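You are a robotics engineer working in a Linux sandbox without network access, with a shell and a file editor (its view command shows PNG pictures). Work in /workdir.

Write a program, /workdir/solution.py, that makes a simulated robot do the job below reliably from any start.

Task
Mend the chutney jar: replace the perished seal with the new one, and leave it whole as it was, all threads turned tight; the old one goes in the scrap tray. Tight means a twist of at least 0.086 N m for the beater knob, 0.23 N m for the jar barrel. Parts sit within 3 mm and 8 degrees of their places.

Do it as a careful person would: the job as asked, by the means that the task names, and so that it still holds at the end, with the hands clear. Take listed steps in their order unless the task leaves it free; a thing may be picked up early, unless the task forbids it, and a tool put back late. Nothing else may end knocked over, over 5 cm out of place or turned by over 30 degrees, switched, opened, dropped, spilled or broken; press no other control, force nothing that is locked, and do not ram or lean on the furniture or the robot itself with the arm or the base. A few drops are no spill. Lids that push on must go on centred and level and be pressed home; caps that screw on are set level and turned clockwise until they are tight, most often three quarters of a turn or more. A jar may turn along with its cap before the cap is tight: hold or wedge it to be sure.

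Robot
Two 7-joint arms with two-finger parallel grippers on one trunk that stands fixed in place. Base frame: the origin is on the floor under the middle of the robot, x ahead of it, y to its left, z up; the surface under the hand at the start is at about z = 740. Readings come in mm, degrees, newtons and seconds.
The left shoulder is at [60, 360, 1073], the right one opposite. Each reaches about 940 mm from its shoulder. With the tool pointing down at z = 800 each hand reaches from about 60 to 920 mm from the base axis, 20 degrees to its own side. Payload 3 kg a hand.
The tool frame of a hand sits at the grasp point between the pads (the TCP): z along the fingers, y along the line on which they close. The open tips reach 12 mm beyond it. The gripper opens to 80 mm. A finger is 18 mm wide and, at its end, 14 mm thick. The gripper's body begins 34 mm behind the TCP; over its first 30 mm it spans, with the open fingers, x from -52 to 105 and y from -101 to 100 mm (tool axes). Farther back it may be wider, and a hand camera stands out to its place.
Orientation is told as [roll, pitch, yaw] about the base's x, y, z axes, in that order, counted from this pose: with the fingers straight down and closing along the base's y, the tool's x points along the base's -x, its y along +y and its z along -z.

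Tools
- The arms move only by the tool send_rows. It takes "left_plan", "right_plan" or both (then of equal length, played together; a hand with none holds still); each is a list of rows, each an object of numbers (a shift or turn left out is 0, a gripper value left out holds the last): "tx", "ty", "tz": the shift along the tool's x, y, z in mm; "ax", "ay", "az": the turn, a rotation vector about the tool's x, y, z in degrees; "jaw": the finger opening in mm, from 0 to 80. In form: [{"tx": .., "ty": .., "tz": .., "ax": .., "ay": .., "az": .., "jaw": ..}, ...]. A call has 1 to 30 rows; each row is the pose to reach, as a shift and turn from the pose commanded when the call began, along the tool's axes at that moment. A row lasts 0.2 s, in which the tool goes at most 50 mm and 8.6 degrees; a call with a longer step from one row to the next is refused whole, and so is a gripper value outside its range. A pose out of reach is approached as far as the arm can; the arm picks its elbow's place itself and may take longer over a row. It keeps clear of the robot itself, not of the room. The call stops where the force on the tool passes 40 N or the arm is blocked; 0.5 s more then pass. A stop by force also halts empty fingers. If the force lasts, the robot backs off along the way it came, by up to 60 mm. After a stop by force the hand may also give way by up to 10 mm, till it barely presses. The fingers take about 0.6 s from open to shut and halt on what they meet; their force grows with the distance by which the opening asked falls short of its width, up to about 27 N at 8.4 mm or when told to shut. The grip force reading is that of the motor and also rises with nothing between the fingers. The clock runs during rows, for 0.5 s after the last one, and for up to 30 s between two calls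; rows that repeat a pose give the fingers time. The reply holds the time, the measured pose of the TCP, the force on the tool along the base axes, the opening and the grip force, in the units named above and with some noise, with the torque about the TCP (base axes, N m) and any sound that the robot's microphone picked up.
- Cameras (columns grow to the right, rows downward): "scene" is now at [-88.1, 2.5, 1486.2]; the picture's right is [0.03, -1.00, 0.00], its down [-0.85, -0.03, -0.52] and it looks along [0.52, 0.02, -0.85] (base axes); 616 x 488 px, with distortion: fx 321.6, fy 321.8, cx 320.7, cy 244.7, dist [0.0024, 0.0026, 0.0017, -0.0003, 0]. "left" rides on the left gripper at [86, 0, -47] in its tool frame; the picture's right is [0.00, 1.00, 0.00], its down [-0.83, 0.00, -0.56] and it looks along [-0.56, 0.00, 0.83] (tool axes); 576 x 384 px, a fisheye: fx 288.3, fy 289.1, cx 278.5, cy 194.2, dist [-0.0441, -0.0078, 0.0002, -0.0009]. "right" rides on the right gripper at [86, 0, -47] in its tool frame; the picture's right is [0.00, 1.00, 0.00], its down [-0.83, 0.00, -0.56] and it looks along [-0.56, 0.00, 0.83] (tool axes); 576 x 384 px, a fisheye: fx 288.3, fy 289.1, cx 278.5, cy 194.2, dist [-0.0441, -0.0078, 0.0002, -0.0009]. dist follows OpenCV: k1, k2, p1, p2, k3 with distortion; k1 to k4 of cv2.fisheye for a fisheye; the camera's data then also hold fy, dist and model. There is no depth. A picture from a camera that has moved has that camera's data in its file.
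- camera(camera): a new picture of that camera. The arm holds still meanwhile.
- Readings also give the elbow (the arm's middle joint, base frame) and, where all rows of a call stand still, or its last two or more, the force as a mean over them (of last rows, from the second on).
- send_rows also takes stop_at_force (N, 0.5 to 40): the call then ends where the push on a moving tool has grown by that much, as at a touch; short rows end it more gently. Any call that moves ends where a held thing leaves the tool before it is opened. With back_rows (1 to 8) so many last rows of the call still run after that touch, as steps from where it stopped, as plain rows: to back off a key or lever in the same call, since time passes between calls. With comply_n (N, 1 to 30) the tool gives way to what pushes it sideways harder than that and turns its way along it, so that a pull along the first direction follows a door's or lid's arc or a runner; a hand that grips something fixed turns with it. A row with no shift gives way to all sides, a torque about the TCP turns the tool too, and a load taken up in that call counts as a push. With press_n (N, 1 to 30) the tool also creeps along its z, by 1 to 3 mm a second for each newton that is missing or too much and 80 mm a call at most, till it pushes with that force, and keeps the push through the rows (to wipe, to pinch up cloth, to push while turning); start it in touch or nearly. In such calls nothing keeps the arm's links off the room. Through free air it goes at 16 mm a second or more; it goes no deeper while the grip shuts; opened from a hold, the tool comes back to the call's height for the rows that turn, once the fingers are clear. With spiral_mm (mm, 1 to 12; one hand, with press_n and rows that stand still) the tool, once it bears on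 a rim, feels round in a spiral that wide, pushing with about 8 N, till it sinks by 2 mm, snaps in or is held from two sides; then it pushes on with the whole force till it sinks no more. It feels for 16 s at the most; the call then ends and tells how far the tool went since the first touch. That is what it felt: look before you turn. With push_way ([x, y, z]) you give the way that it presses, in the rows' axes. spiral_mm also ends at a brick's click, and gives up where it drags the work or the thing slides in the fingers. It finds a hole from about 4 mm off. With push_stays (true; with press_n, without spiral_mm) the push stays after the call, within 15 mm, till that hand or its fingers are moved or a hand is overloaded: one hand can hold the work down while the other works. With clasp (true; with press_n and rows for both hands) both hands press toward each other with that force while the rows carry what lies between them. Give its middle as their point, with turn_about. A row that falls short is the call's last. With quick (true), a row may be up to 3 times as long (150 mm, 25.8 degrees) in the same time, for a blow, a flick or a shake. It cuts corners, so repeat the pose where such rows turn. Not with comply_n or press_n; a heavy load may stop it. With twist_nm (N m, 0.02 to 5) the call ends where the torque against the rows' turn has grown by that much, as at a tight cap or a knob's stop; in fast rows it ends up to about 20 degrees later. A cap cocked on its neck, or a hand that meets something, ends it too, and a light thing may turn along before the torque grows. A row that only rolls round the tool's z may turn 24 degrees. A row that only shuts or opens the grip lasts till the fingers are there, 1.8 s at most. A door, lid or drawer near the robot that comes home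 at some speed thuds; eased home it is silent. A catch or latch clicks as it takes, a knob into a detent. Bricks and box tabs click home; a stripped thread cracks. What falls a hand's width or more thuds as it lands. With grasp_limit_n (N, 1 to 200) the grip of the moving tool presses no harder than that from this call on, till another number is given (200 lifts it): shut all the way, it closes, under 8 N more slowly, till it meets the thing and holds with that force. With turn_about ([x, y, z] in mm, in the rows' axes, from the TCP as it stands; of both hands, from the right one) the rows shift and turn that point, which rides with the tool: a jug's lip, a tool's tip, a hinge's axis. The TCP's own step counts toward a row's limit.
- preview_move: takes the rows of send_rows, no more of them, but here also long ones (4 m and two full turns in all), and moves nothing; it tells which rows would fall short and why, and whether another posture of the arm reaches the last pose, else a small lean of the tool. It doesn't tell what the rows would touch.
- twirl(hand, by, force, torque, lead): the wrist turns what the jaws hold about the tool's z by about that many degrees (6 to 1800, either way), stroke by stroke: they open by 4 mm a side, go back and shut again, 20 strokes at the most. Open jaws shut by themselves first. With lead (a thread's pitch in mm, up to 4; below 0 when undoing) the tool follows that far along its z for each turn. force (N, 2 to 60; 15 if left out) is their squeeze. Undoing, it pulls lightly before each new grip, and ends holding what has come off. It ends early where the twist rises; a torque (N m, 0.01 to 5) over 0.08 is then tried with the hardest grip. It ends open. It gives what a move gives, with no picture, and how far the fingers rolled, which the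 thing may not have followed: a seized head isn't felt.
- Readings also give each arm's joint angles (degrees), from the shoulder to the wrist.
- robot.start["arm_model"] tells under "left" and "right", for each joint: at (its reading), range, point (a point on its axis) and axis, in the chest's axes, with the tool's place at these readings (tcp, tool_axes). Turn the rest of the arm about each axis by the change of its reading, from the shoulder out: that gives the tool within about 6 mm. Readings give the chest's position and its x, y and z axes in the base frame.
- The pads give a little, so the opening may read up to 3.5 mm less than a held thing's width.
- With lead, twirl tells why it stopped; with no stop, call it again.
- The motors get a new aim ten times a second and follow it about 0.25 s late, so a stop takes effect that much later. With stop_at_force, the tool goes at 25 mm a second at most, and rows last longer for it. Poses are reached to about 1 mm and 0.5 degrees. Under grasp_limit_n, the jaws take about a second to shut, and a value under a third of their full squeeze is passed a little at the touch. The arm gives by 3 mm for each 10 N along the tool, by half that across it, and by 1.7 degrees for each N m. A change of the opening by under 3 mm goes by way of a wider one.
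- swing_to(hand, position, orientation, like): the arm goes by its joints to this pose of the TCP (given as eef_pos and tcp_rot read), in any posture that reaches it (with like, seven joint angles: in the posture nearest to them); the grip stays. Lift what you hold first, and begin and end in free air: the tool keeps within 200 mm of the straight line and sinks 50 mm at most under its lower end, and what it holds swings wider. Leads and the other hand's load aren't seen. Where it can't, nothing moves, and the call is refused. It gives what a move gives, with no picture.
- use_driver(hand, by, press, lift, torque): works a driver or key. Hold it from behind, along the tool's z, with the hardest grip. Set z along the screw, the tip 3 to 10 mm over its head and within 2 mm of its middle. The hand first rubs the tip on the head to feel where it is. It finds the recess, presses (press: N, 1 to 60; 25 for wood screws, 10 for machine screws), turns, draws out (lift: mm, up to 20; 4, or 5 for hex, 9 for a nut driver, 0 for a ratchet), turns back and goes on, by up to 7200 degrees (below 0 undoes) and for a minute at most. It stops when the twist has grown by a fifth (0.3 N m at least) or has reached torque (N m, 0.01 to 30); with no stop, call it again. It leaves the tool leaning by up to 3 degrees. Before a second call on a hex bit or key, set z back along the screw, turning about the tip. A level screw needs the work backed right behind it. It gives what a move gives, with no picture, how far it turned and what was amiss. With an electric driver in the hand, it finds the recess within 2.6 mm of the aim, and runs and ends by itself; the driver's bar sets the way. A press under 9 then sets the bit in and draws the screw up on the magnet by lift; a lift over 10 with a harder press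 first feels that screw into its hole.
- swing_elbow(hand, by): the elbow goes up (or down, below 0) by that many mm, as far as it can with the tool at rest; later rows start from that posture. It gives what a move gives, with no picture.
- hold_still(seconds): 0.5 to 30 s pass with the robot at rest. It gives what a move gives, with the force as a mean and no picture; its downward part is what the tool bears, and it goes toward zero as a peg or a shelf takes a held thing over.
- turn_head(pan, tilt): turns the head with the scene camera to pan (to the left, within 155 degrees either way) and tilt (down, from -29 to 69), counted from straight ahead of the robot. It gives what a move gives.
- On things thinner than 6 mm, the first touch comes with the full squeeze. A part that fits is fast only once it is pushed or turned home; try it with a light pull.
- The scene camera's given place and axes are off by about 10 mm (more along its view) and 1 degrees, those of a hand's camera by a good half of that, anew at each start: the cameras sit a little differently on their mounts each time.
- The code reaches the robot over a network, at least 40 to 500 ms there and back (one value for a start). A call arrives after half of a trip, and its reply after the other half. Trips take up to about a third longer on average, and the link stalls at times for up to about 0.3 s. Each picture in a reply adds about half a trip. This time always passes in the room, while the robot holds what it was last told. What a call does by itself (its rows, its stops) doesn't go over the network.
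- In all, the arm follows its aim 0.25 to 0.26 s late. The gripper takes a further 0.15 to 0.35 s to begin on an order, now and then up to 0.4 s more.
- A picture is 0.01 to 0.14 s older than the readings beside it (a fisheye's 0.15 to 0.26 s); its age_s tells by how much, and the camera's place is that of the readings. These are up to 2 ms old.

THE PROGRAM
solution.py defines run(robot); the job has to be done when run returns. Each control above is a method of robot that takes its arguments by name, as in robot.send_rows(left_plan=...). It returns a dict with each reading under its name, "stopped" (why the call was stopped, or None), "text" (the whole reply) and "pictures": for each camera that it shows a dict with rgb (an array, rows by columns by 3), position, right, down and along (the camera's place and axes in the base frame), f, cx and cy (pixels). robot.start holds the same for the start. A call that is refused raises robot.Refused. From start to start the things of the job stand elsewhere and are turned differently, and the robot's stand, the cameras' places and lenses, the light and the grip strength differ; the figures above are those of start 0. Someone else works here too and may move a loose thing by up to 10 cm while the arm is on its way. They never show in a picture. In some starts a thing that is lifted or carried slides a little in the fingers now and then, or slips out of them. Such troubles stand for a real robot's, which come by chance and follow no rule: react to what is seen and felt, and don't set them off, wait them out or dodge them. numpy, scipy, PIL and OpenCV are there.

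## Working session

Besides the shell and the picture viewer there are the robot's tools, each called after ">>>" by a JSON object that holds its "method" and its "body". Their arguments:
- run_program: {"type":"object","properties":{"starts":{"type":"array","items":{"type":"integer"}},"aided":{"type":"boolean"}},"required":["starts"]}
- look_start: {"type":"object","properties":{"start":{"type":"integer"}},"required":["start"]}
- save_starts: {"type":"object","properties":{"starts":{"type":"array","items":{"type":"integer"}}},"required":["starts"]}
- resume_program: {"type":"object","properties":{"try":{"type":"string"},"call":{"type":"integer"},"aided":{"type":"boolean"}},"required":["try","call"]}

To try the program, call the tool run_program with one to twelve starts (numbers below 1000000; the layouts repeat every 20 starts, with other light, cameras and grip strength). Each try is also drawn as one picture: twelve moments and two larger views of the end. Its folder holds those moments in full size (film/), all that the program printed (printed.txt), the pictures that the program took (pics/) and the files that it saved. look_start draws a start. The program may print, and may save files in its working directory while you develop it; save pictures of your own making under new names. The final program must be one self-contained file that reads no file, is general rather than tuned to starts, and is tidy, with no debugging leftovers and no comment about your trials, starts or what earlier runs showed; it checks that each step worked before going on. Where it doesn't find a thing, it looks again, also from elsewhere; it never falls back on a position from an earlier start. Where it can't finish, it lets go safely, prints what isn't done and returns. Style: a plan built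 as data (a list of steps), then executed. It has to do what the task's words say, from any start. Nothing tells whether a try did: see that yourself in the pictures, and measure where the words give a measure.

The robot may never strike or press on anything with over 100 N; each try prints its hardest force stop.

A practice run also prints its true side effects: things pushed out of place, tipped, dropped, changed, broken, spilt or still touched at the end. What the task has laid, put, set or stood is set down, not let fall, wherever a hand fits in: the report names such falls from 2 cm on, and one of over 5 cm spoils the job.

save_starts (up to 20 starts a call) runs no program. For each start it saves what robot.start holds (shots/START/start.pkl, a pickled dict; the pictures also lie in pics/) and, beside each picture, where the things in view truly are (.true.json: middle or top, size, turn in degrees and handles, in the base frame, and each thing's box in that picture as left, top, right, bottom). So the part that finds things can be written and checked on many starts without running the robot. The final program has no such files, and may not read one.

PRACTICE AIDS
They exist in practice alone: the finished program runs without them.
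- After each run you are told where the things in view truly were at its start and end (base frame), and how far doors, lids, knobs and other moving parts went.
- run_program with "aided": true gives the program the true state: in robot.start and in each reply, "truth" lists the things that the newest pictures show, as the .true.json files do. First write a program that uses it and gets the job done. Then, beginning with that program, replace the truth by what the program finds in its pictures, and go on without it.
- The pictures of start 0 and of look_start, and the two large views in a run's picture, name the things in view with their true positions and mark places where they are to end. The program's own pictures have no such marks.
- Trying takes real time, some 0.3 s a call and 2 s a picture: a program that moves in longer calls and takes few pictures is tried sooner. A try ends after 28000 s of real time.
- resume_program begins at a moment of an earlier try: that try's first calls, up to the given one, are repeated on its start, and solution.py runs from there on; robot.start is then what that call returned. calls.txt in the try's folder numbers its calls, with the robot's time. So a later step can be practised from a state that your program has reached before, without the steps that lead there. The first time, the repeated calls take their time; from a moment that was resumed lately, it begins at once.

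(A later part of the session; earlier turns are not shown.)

>>> {"method": "run_program", "body": {"starts": [0,3,5,6,8,9,12,14,17,19], "aided": true}}

```text
start 0: the program ran to its end; ended at 159 s after 105 calls; force stops 0; side effects: cj barrel is still touched; picture: runs/033_start0/film.png
truly, at the start (base frame, mm): jar holder middle [465.0, -62.0, 754.0], turned -64.0 degrees; jar foot middle [460.0, -64.0, 790.0], turned -64.0 degrees; new seal middle [555.0, 230.0, 760.0], turned -116.0 degrees; jar barrel middle [465.0, -62.0, 822.0], turned -64.0 degrees; chutney jar lid middle [465.0, -62.0, 879.0], turned -64.0 degrees; scrap top [646.0, -69.0, 744.0], turned -49.0 degrees; chutney jar leaflet middle [834.0, 221.0, 873.0], turned -91.0 degrees; spares board middle [555.0, 230.0, 751.0], turned -116.0 degrees; scrap tray middle [646.0, -69.0, 751.0], turned -49.0 degrees
truly, at the end (base frame, mm): jar holder middle [464.0, -62.0, 754.0], turned -63.0 degrees; jar foot middle [459.0, -65.0, 790.0], turned -63.0 degrees; new seal middle [555.0, 230.0, 760.0], turned -116.0 degrees; jar barrel middle [464.0, -63.0, 840.0], turned -33.0 degrees; chutney jar lid middle [514.0, 59.0, 759.0], turned -146.0 degrees; scrap top [646.0, -69.0, 744.0], turned -49.0 degrees; scrap tray middle [646.0, -69.0, 751.0], turned -49.0 degrees; spares board middle [555.0, 230.0, 751.0], turned -116.0 degrees
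Traceback (most recent call last):
  File "/workdir/dev/launch.py", line 49, in run
    try: (main or sol.run)(robot)
         ~~~~~~~~~~~~~~~~~^^^^^^^
  File "/workdir/dev/sol.py", line 1020, in run
    if not perform(job, *step):
           ~~~~~~~^^^^^^^^^^^^
  File "/workdir/dev/sol.py", line 1009, in perform
    action(job, *arguments)
    ~~~~~~^^^^^^^^^^^^^^^^^
  File "/workdir/dev/sol.py", line 858, in unscrew
    return self.park(arm)
           ~~~~~~~~~^^^^^
  File "<string>", line 15, in park
UnboundLocalError: cannot access local variable 'way' where it is not associated with a value

lid0|unscrew the barrel ; real min 4

start 3: the program ran to its end; ended at 182 s after 100 calls; force stops 0; side effects: cj barrel is still touched; picture: runs/033_start3/film.png
truly, at the start (base frame, mm): jar holder middle [650.0, -94.0, 754.0], turned -128.0 degrees; jar foot middle [646.0, -91.0, 790.0], turned -128.0 degrees; new seal middle [666.0, 204.0, 760.0], turned -108.0 degrees; jar barrel middle [650.0, -94.0, 822.0], turned -128.0 degrees; chutney jar lid middle [650.0, -94.0, 879.0], turned -128.0 degrees; scrap top [678.0, -320.0, 744.0], turned -79.0 degrees; scrap tray middle [678.0, -320.0, 751.0], turned -79.0 degrees; spares board middle [666.0, 204.0, 751.0], turned -108.0 degrees
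truly, at the end (base frame, mm): jar holder middle [650.0, -94.0, 754.0], turned -128.0 degrees; jar foot middle [646.0, -91.0, 790.0], turned -126.0 degrees; new seal middle [666.0, 204.0, 760.0], turned -108.0 degrees; jar barrel middle [650.0, -94.0, 839.0], turned -98.0 degrees; chutney jar lid middle [549.0, 38.0, 759.0], turned 174.0 degrees; scrap top [678.0, -320.0, 744.0], turned -79.0 degrees; scrap tray middle [678.0, -320.0, 751.0], turned -79.0 degrees; spares board middle [666.0, 204.0, 751.0], turned -108.0 degrees; chutney jar leaflet middle [949.0, 145.0, 873.0], turned -99.0 degrees
Traceback (most recent call last):
  File "/workdir/dev/launch.py", line 49, in run
    try: (main or sol.run)(robot)
         ~~~~~~~~~~~~~~~~~^^^^^^^
  File "/workdir/dev/sol.py", line 1020, in run
    if not perform(job, *step):
           ~~~~~~~^^^^^^^^^^^^
  File "/workdir/dev/sol.py", line 1009, in perform
    action(job, *arguments)
    ~~~~~~^^^^^^^^^^^^^^^^^
  File "/workdir/dev/sol.py", line 858, in unscrew
    return self.park(arm)
           ~~~~~~~~~^^^^^
  File "<string>", line 15, in park
UnboundLocalError: cannot access local variable 'way' where it is not associated with a value

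lid0|unscrew the barrel ; real min 4

start 5: the program ran to its end; ended at 181 s after 101 calls; force stops 0; side effects: cj barrel is still touched; picture: runs/033_start5/film.png
truly, at the start (base frame, mm): jar holder middle [641.0, -42.0, 754.0], turned -89.0 degrees; jar foot middle [636.0, -42.0, 790.0], turned -89.0 degrees; new seal middle [638.0, 229.0, 760.0], turned -114.0 degrees; jar barrel middle [641.0, -42.0, 822.0], turned -89.0 degrees; chutney jar lid middle [641.0, -42.0, 879.0], turned -89.0 degrees; scrap top [648.0, -307.0, 744.0], turned -87.0 degrees; chutney jar leaflet middle [840.0, 234.0, 873.0], turned -85.0 degrees; spares board middle [638.0, 229.0, 751.0], turned -114.0 degrees; scrap tray middle [648.0, -307.0, 751.0], turned -87.0 degrees
truly, at the end (base frame, mm): jar holder middle [641.0, -42.0, 754.0], turned -89.0 degrees; jar foot middle [637.0, -43.0, 790.0], turned -88.0 degrees; new seal middle [638.0, 229.0, 760.0], turned -114.0 degrees; jar barrel middle [643.0, -43.0, 839.0], turned -59.0 degrees; chutney jar lid middle [482.0, 123.0, 759.0], turned 137.0 degrees; scrap top [648.0, -307.0, 744.0], turned -87.0 degrees; scrap tray middle [648.0, -307.0, 751.0], turned -87.0 degrees; spares board middle [638.0, 229.0, 751.0], turned -114.0 degrees; chutney jar leaflet middle [840.0, 234.0, 873.0], turned -85.0 degrees
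Traceback (most recent call last):
  File "/workdir/dev/launch.py", line 49, in run
    try: (main or sol.run)(robot)
         ~~~~~~~~~~~~~~~~~^^^^^^^
  File "/workdir/dev/sol.py", line 1020, in run
    if not perform(job, *step):
           ~~~~~~~^^^^^^^^^^^^
  File "/workdir/dev/sol.py", line 1009, in perform
    action(job, *arguments)
    ~~~~~~^^^^^^^^^^^^^^^^^
  File "/workdir/dev/sol.py", line 858, in unscrew
    return self.park(arm)
           ~~~~~~~~~^^^^^
  File "<string>", line 15, in park
UnboundLocalError: cannot access local variable 'way' where it is not associated with a value

lid0|unscrew the barrel ; real min 4

start 6: the program ran to its end; ended at 169 s after 102 calls; force stops 0; side effects: cj barrel is still touched; picture: runs/033_start6/film.png
truly, at the start (base frame, mm): jar holder middle [645.0, -47.0, 754.0], turned -149.0 degrees; jar foot middle [642.0, -42.0, 790.0], turned -149.0 degrees; new seal middle [710.0, 250.0, 760.0], turned -80.0 degrees; jar barrel middle [645.0, -47.0, 822.0], turned -149.0 degrees; chutney jar lid middle [645.0, -47.0, 879.0], turned -149.0 degrees; scrap top [753.0, -302.0, 744.0], turned -84.0 degrees; spares board middle [710.0, 250.0, 751.0], turned -80.0 degrees; scrap tray middle [753.0, -302.0, 751.0], turned -84.0 degrees
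truly, at the end (base frame, mm): jar holder middle [645.0, -47.0, 754.0], turned -148.0 degrees; jar foot middle [641.0, -43.0, 790.0], turned -149.0 degrees; new seal middle [710.0, 250.0, 760.0], turned -80.0 degrees; jar barrel middle [644.0, -47.0, 840.0], turned -119.0 degrees; chutney jar lid middle [566.0, -262.0, 759.0], turned 133.0 degrees; scrap top [753.0, -302.0, 744.0], turned -84.0 degrees; scrap tray middle [753.0, -302.0, 751.0], turned -84.0 degrees; spares board middle [710.0, 250.0, 751.0], turned -80.0 degrees; chutney jar leaflet middle [948.0, 169.0, 873.0], turned -77.0 degrees
Traceback (most recent call last):
  File "/workdir/dev/launch.py", line 49, in run
    try: (main or sol.run)(robot)
         ~~~~~~~~~~~~~~~~~^^^^^^^
  File "/workdir/dev/sol.py", line 1020, in run
    if not perform(job, *step):
           ~~~~~~~^^^^^^^^^^^^
  File "/workdir/dev/sol.py", line 1009, in perform
    action(job, *arguments)
    ~~~~~~^^^^^^^^^^^^^^^^^
  File "/workdir/dev/sol.py", line 858, in unscrew
    return self.park(arm)
           ~~~~~~~~~^^^^^
  File "<string>", line 15, in park
UnboundLocalError: cannot access local variable 'way' where it is not associated with a value

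lid0|unscrew the barrel ; real min 5

start 8: the program ran to its end; ended at 188 s after 98 calls; force stops 0; side effects: cj barrel is still touched; picture: runs/033_start8/film.png
truly, at the start (base frame, mm): jar holder middle [550.0, 73.0, 754.0], turned -109.0 degrees; jar foot middle [545.0, 74.0, 790.0], turned -109.0 degrees; new seal middle [570.0, 257.0, 760.0], turned -104.0 degrees; jar barrel middle [550.0, 73.0, 822.0], turned -109.0 degrees; chutney jar lid middle [550.0, 73.0, 879.0], turned -109.0 degrees; scrap top [608.0, -317.0, 744.0], turned -72.0 degrees; spares board middle [570.0, 257.0, 751.0], turned -104.0 degrees; scrap tray middle [608.0, -317.0, 751.0], turned -72.0 degrees; chutney jar leaflet middle [779.0, 261.0, 873.0], turned -81.0 degrees
truly, at the end (base frame, mm): jar holder middle [550.0, 73.0, 754.0], turned -109.0 degrees; jar foot middle [547.0, 75.0, 790.0], turned -110.0 degrees; new seal middle [570.0, 257.0, 760.0], turned -104.0 degrees; jar barrel middle [553.0, 75.0, 839.0], turned -80.0 degrees; chutney jar lid middle [420.0, -156.0, 759.0], turned -166.0 degrees; scrap top [608.0, -317.0, 744.0], turned -72.0 degrees; spares board middle [570.0, 257.0, 751.0], turned -104.0 degrees; chutney jar leaflet middle [779.0, 261.0, 873.0], turned -81.0 degrees; scrap tray middle [608.0, -317.0, 751.0], turned -72.0 degrees
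Traceback (most recent call last):
  File "/workdir/dev/launch.py", line 49, in run
    try: (main or sol.run)(robot)
         ~~~~~~~~~~~~~~~~~^^^^^^^
  File "/workdir/dev/sol.py", line 1020, in run
    if not perform(job, *step):
           ~~~~~~~^^^^^^^^^^^^
  File "/workdir/dev/sol.py", line 1009, in perform
    action(job, *arguments)
    ~~~~~~^^^^^^^^^^^^^^^^^
  File "/workdir/dev/sol.py", line 858, in unscrew
    return self.park(arm)
           ~~~~~~~~~^^^^^
  File "<string>", line 15, in park
UnboundLocalError: cannot access local variable 'way' where it is not associated with a value

lid0|unscrew the barrel ; real min 4

start 9: the program ran to its end; ended at 178 s after 104 calls; force stops 0; side effects: cj barrel is still touched; picture: runs/033_start9/film.png
truly, at the start (base frame, mm): jar holder middle [607.0, 30.0, 754.0], turned -135.0 degrees; jar foot middle [604.0, 33.0, 790.0], turned -135.0 degrees; new seal middle [627.0, 307.0, 760.0], turned -83.0 degrees; jar barrel middle [607.0, 30.0, 822.0], turned -135.0 degrees; chutney jar lid middle [607.0, 30.0, 879.0], turned -135.0 degrees; scrap top [639.0, -260.0, 744.0], turned -65.0 degrees; spares board middle [627.0, 307.0, 751.0], turned -83.0 degrees; scrap tray middle [639.0, -260.0, 751.0], turned -65.0 degrees; chutney jar leaflet middle [868.0, 276.0, 873.0], turned -74.0 degrees
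truly, at the end (base frame, mm): jar holder middle [607.0, 30.0, 754.0], turned -135.0 degrees; jar foot middle [603.0, 32.0, 790.0], turned -135.0 degrees; new seal middle [627.0, 307.0, 760.0], turned -83.0 degrees; jar barrel middle [606.0, 28.0, 840.0], turned -106.0 degrees; chutney jar lid middle [503.0, 135.0, 759.0], turned 169.0 degrees; scrap top [639.0, -260.0, 744.0], turned -65.0 degrees; spares board middle [627.0, 307.0, 751.0], turned -83.0 degrees; scrap tray middle [639.0, -260.0, 751.0], turned -65.0 degrees; chutney jar leaflet middle [868.0, 276.0, 873.0], turned -74.0 degrees
Traceback (most recent call last):
  File "/workdir/dev/launch.py", line 49, in run
    try: (main or sol.run)(robot)
         ~~~~~~~~~~~~~~~~~^^^^^^^
  File "/workdir/dev/sol.py", line 1020, in run
    if not perform(job, *step):
           ~~~~~~~^^^^^^^^^^^^
  File "/workdir/dev/sol.py", line 1009, in perform
    action(job, *arguments)
    ~~~~~~^^^^^^^^^^^^^^^^^
  File "/workdir/dev/sol.py", line 858, in unscrew
    return self.park(arm)
           ~~~~~~~~~^^^^^
  File "<string>", line 15, in park
UnboundLocalError: cannot access local variable 'way' where it is not associated with a value

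lid0|unscrew the barrel ; real min 4

start 12: the program ran to its end; ended at 183 s after 97 calls; force stops 0; side effects: cj barrel is still touched; picture: runs/033_start12/film.png
truly, at the start (base frame, mm): jar holder middle [621.0, 117.0, 754.0], turned -79.0 degrees; jar foot middle [616.0, 116.0, 790.0], turned -79.0 degrees; new seal middle [669.0, 302.0, 760.0], turned -76.0 degrees; jar barrel middle [621.0, 117.0, 822.0], turned -79.0 degrees; chutney jar lid middle [621.0, 117.0, 879.0], turned -79.0 degrees; scrap top [629.0, -68.0, 744.0], turned -163.0 degrees; spares board middle [669.0, 302.0, 751.0], turned -76.0 degrees; scrap tray middle [629.0, -68.0, 751.0], turned -163.0 degrees
truly, at the end (base frame, mm): jar holder middle [621.0, 117.0, 754.0], turned -79.0 degrees; jar foot middle [615.0, 116.0, 790.0], turned -80.0 degrees; new seal middle [669.0, 302.0, 760.0], turned -76.0 degrees; wire beater middle [619.0, 117.0, 815.0], turned -80.0 degrees; beater knob middle [619.0, 117.0, 826.0], turned -80.0 degrees; jar barrel middle [619.0, 117.0, 840.0], turned -49.0 degrees; chutney jar lid middle [525.0, 252.0, 759.0], turned 32.0 degrees; scrap top [629.0, -68.0, 744.0], turned -163.0 degrees; scrap tray middle [629.0, -68.0, 751.0], turned -163.0 degrees; spares board middle [669.0, 302.0, 751.0], turned -76.0 degrees; chutney jar leaflet middle [963.0, 226.0, 873.0], turned -82.0 degrees
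Traceback (most recent call last):
  File "/workdir/dev/launch.py", line 49, in run
    try: (main or sol.run)(robot)
         ~~~~~~~~~~~~~~~~~^^^^^^^
  File "/workdir/dev/sol.py", line 1020, in run
    if not perform(job, *step):
           ~~~~~~~^^^^^^^^^^^^
  File "/workdir/dev/sol.py", line 1009, in perform
    action(job, *arguments)
    ~~~~~~^^^^^^^^^^^^^^^^^
  File "/workdir/dev/sol.py", line 858, in unscrew
    return self.park(arm)
           ~~~~~~~~~^^^^^
  File "<string>", line 15, in park
UnboundLocalError: cannot access local variable 'way' where it is not associated with a value

lid0|unscrew the barrel ; real min 4

start 14: the program ran to its end; ended at 159 s after 103 calls; force stops 0; side effects: cj barrel is still touched; picture: runs/033_start14/film.png
truly, at the start (base frame, mm): jar holder middle [566.0, -35.0, 754.0], turned -105.0 degrees; jar foot middle [561.0, -34.0, 790.0], turned -105.0 degrees; new seal middle [559.0, 240.0, 760.0], turned -105.0 degrees; jar barrel middle [566.0, -35.0, 822.0], turned -105.0 degrees; chutney jar lid middle [566.0, -35.0, 879.0], turned -105.0 degrees; scrap top [505.0, -314.0, 744.0], turned -65.0 degrees; scrap tray middle [505.0, -314.0, 751.0], turned -65.0 degrees; chutney jar leaflet middle [781.0, 213.0, 873.0], turned -83.0 degrees; spares board middle [559.0, 240.0, 751.0], turned -105.0 degrees
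truly, at the end (base frame, mm): jar holder middle [566.0, -35.0, 754.0], turned -105.0 degrees; jar foot middle [561.0, -35.0, 790.0], turned -104.0 degrees; new seal middle [559.0, 240.0, 760.0], turned -105.0 degrees; jar barrel middle [566.0, -36.0, 839.0], turned -75.0 degrees; chutney jar lid middle [374.0, 81.0, 759.0], turned 167.0 degrees; scrap top [505.0, -314.0, 744.0], turned -65.0 degrees; spares board middle [559.0, 240.0, 751.0], turned -105.0 degrees; scrap tray middle [505.0, -314.0, 751.0], turned -65.0 degrees; chutney jar leaflet middle [781.0, 213.0, 873.0], turned -83.0 degrees
Traceback (most recent call last):
  File "/workdir/dev/launch.py", line 49, in run
    try: (main or sol.run)(robot)
         ~~~~~~~~~~~~~~~~~^^^^^^^
  File "/workdir/dev/sol.py", line 1020, in run
    if not perform(job, *step):
           ~~~~~~~^^^^^^^^^^^^
  File "/workdir/dev/sol.py", line 1009, in perform
    action(job, *arguments)
    ~~~~~~^^^^^^^^^^^^^^^^^
  File "/workdir/dev/sol.py", line 858, in unscrew
    return self.park(arm)
           ~~~~~~~~~^^^^^
  File "<string>", line 15, in park
UnboundLocalError: cannot access local variable 'way' where it is not associated with a value

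lid0|unscrew the barrel ; real min 4

start 17: the program ran to its end; ended at 170 s after 103 calls; force stops 0; side effects: cj barrel is still touched; picture: runs/033_start17/film.png
truly, at the start (base frame, mm): jar holder middle [694.0, 79.0, 754.0], turned -127.0 degrees; jar foot middle [690.0, 82.0, 790.0], turned -127.0 degrees; new seal middle [682.0, 358.0, 760.0], turned -91.0 degrees; jar barrel middle [694.0, 79.0, 822.0], turned -127.0 degrees; chutney jar lid middle [694.0, 79.0, 879.0], turned -127.0 degrees; scrap top [691.0, -194.0, 744.0], turned -109.0 degrees; spares board middle [682.0, 358.0, 751.0], turned -91.0 degrees; scrap tray middle [691.0, -194.0, 751.0], turned -109.0 degrees
truly, at the end (base frame, mm): jar holder middle [694.0, 79.0, 754.0], turned -127.0 degrees; jar foot middle [690.0, 82.0, 790.0], turned -125.0 degrees; new seal middle [682.0, 358.0, 760.0], turned -91.0 degrees; wire beater middle [694.0, 79.0, 815.0], turned -125.0 degrees; beater knob middle [694.0, 79.0, 826.0], turned -125.0 degrees; jar barrel middle [694.0, 80.0, 840.0], turned -96.0 degrees; chutney jar lid middle [509.0, 2.0, 759.0], turned -13.0 degrees; scrap top [691.0, -194.0, 744.0], turned -109.0 degrees; chutney jar leaflet middle [945.0, 231.0, 873.0], turned -94.0 degrees; scrap tray middle [691.0, -194.0, 751.0], turned -109.0 degrees; spares board middle [682.0, 358.0, 751.0], turned -91.0 degrees
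Traceback (most recent call last):
  File "/workdir/dev/launch.py", line 49, in run
    try: (main or sol.run)(robot)
         ~~~~~~~~~~~~~~~~~^^^^^^^
  File "/workdir/dev/sol.py", line 1020, in run
    if not perform(job, *step):
           ~~~~~~~^^^^^^^^^^^^
  File "/workdir/dev/sol.py", line 1009, in perform
    action(job, *arguments)
    ~~~~~~^^^^^^^^^^^^^^^^^
  File "/workdir/dev/sol.py", line 858, in unscrew
    return self.park(arm)
           ~~~~~~~~~^^^^^
  File "<string>", line 15, in park
UnboundLocalError: cannot access local variable 'way' where it is not associated with a value

lid0|unscrew the barrel ; real min 3

start 19: the program ran to its end; ended at 162 s after 96 calls; force stops 0; side effects: cj barrel is still touched; picture: runs/033_start19/film.png
truly, at the start (base frame, mm): jar holder middle [547.0, -3.0, 754.0], turned -34.0 degrees; jar foot middle [544.0, -7.0, 790.0], turned -34.0 degrees; new seal middle [547.0, 221.0, 760.0], turned -87.0 degrees; jar barrel middle [547.0, -3.0, 822.0], turned -34.0 degrees; chutney jar lid middle [547.0, -3.0, 879.0], turned -34.0 degrees; scrap top [613.0, -286.0, 744.0], turned -114.0 degrees; spares board middle [547.0, 221.0, 751.0], turned -87.0 degrees; scrap tray middle [613.0, -286.0, 751.0], turned -114.0 degrees; chutney jar leaflet middle [841.0, 210.0, 873.0], turned -94.0 degrees
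truly, at the end (base frame, mm): jar holder middle [547.0, -3.0, 754.0], turned -34.0 degrees; jar foot middle [545.0, -6.0, 790.0], turned -33.0 degrees; new seal middle [547.0, 221.0, 760.0], turned -87.0 degrees; jar barrel middle [547.0, -2.0, 840.0], turned -4.0 degrees; chutney jar lid middle [428.0, -232.0, 759.0], turned -90.0 degrees; scrap top [613.0, -286.0, 744.0], turned -114.0 degrees; spares board middle [547.0, 221.0, 751.0], turned -87.0 degrees; scrap tray middle [613.0, -286.0, 751.0], turned -114.0 degrees; chutney jar leaflet middle [841.0, 210.0, 873.0], turned -94.0 degrees
Traceback (most recent call last):
  File "/workdir/dev/launch.py", line 49, in run
    try: (main or sol.run)(robot)
         ~~~~~~~~~~~~~~~~~^^^^^^^
  File "/workdir/dev/sol.py", line 1020, in run
    if not perform(job, *step):
           ~~~~~~~^^^^^^^^^^^^
  File "/workdir/dev/sol.py", line 1009, in perform
    action(job, *arguments)
    ~~~~~~^^^^^^^^^^^^^^^^^
  File "/workdir/dev/sol.py", line 858, in unscrew
    return self.park(arm)
           ~~~~~~~~~^^^^^
  File "<string>", line 15, in park
UnboundLocalError: cannot access local variable 'way' where it is not associated with a value

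lid0|unscrew the barrel ; real min 4
```

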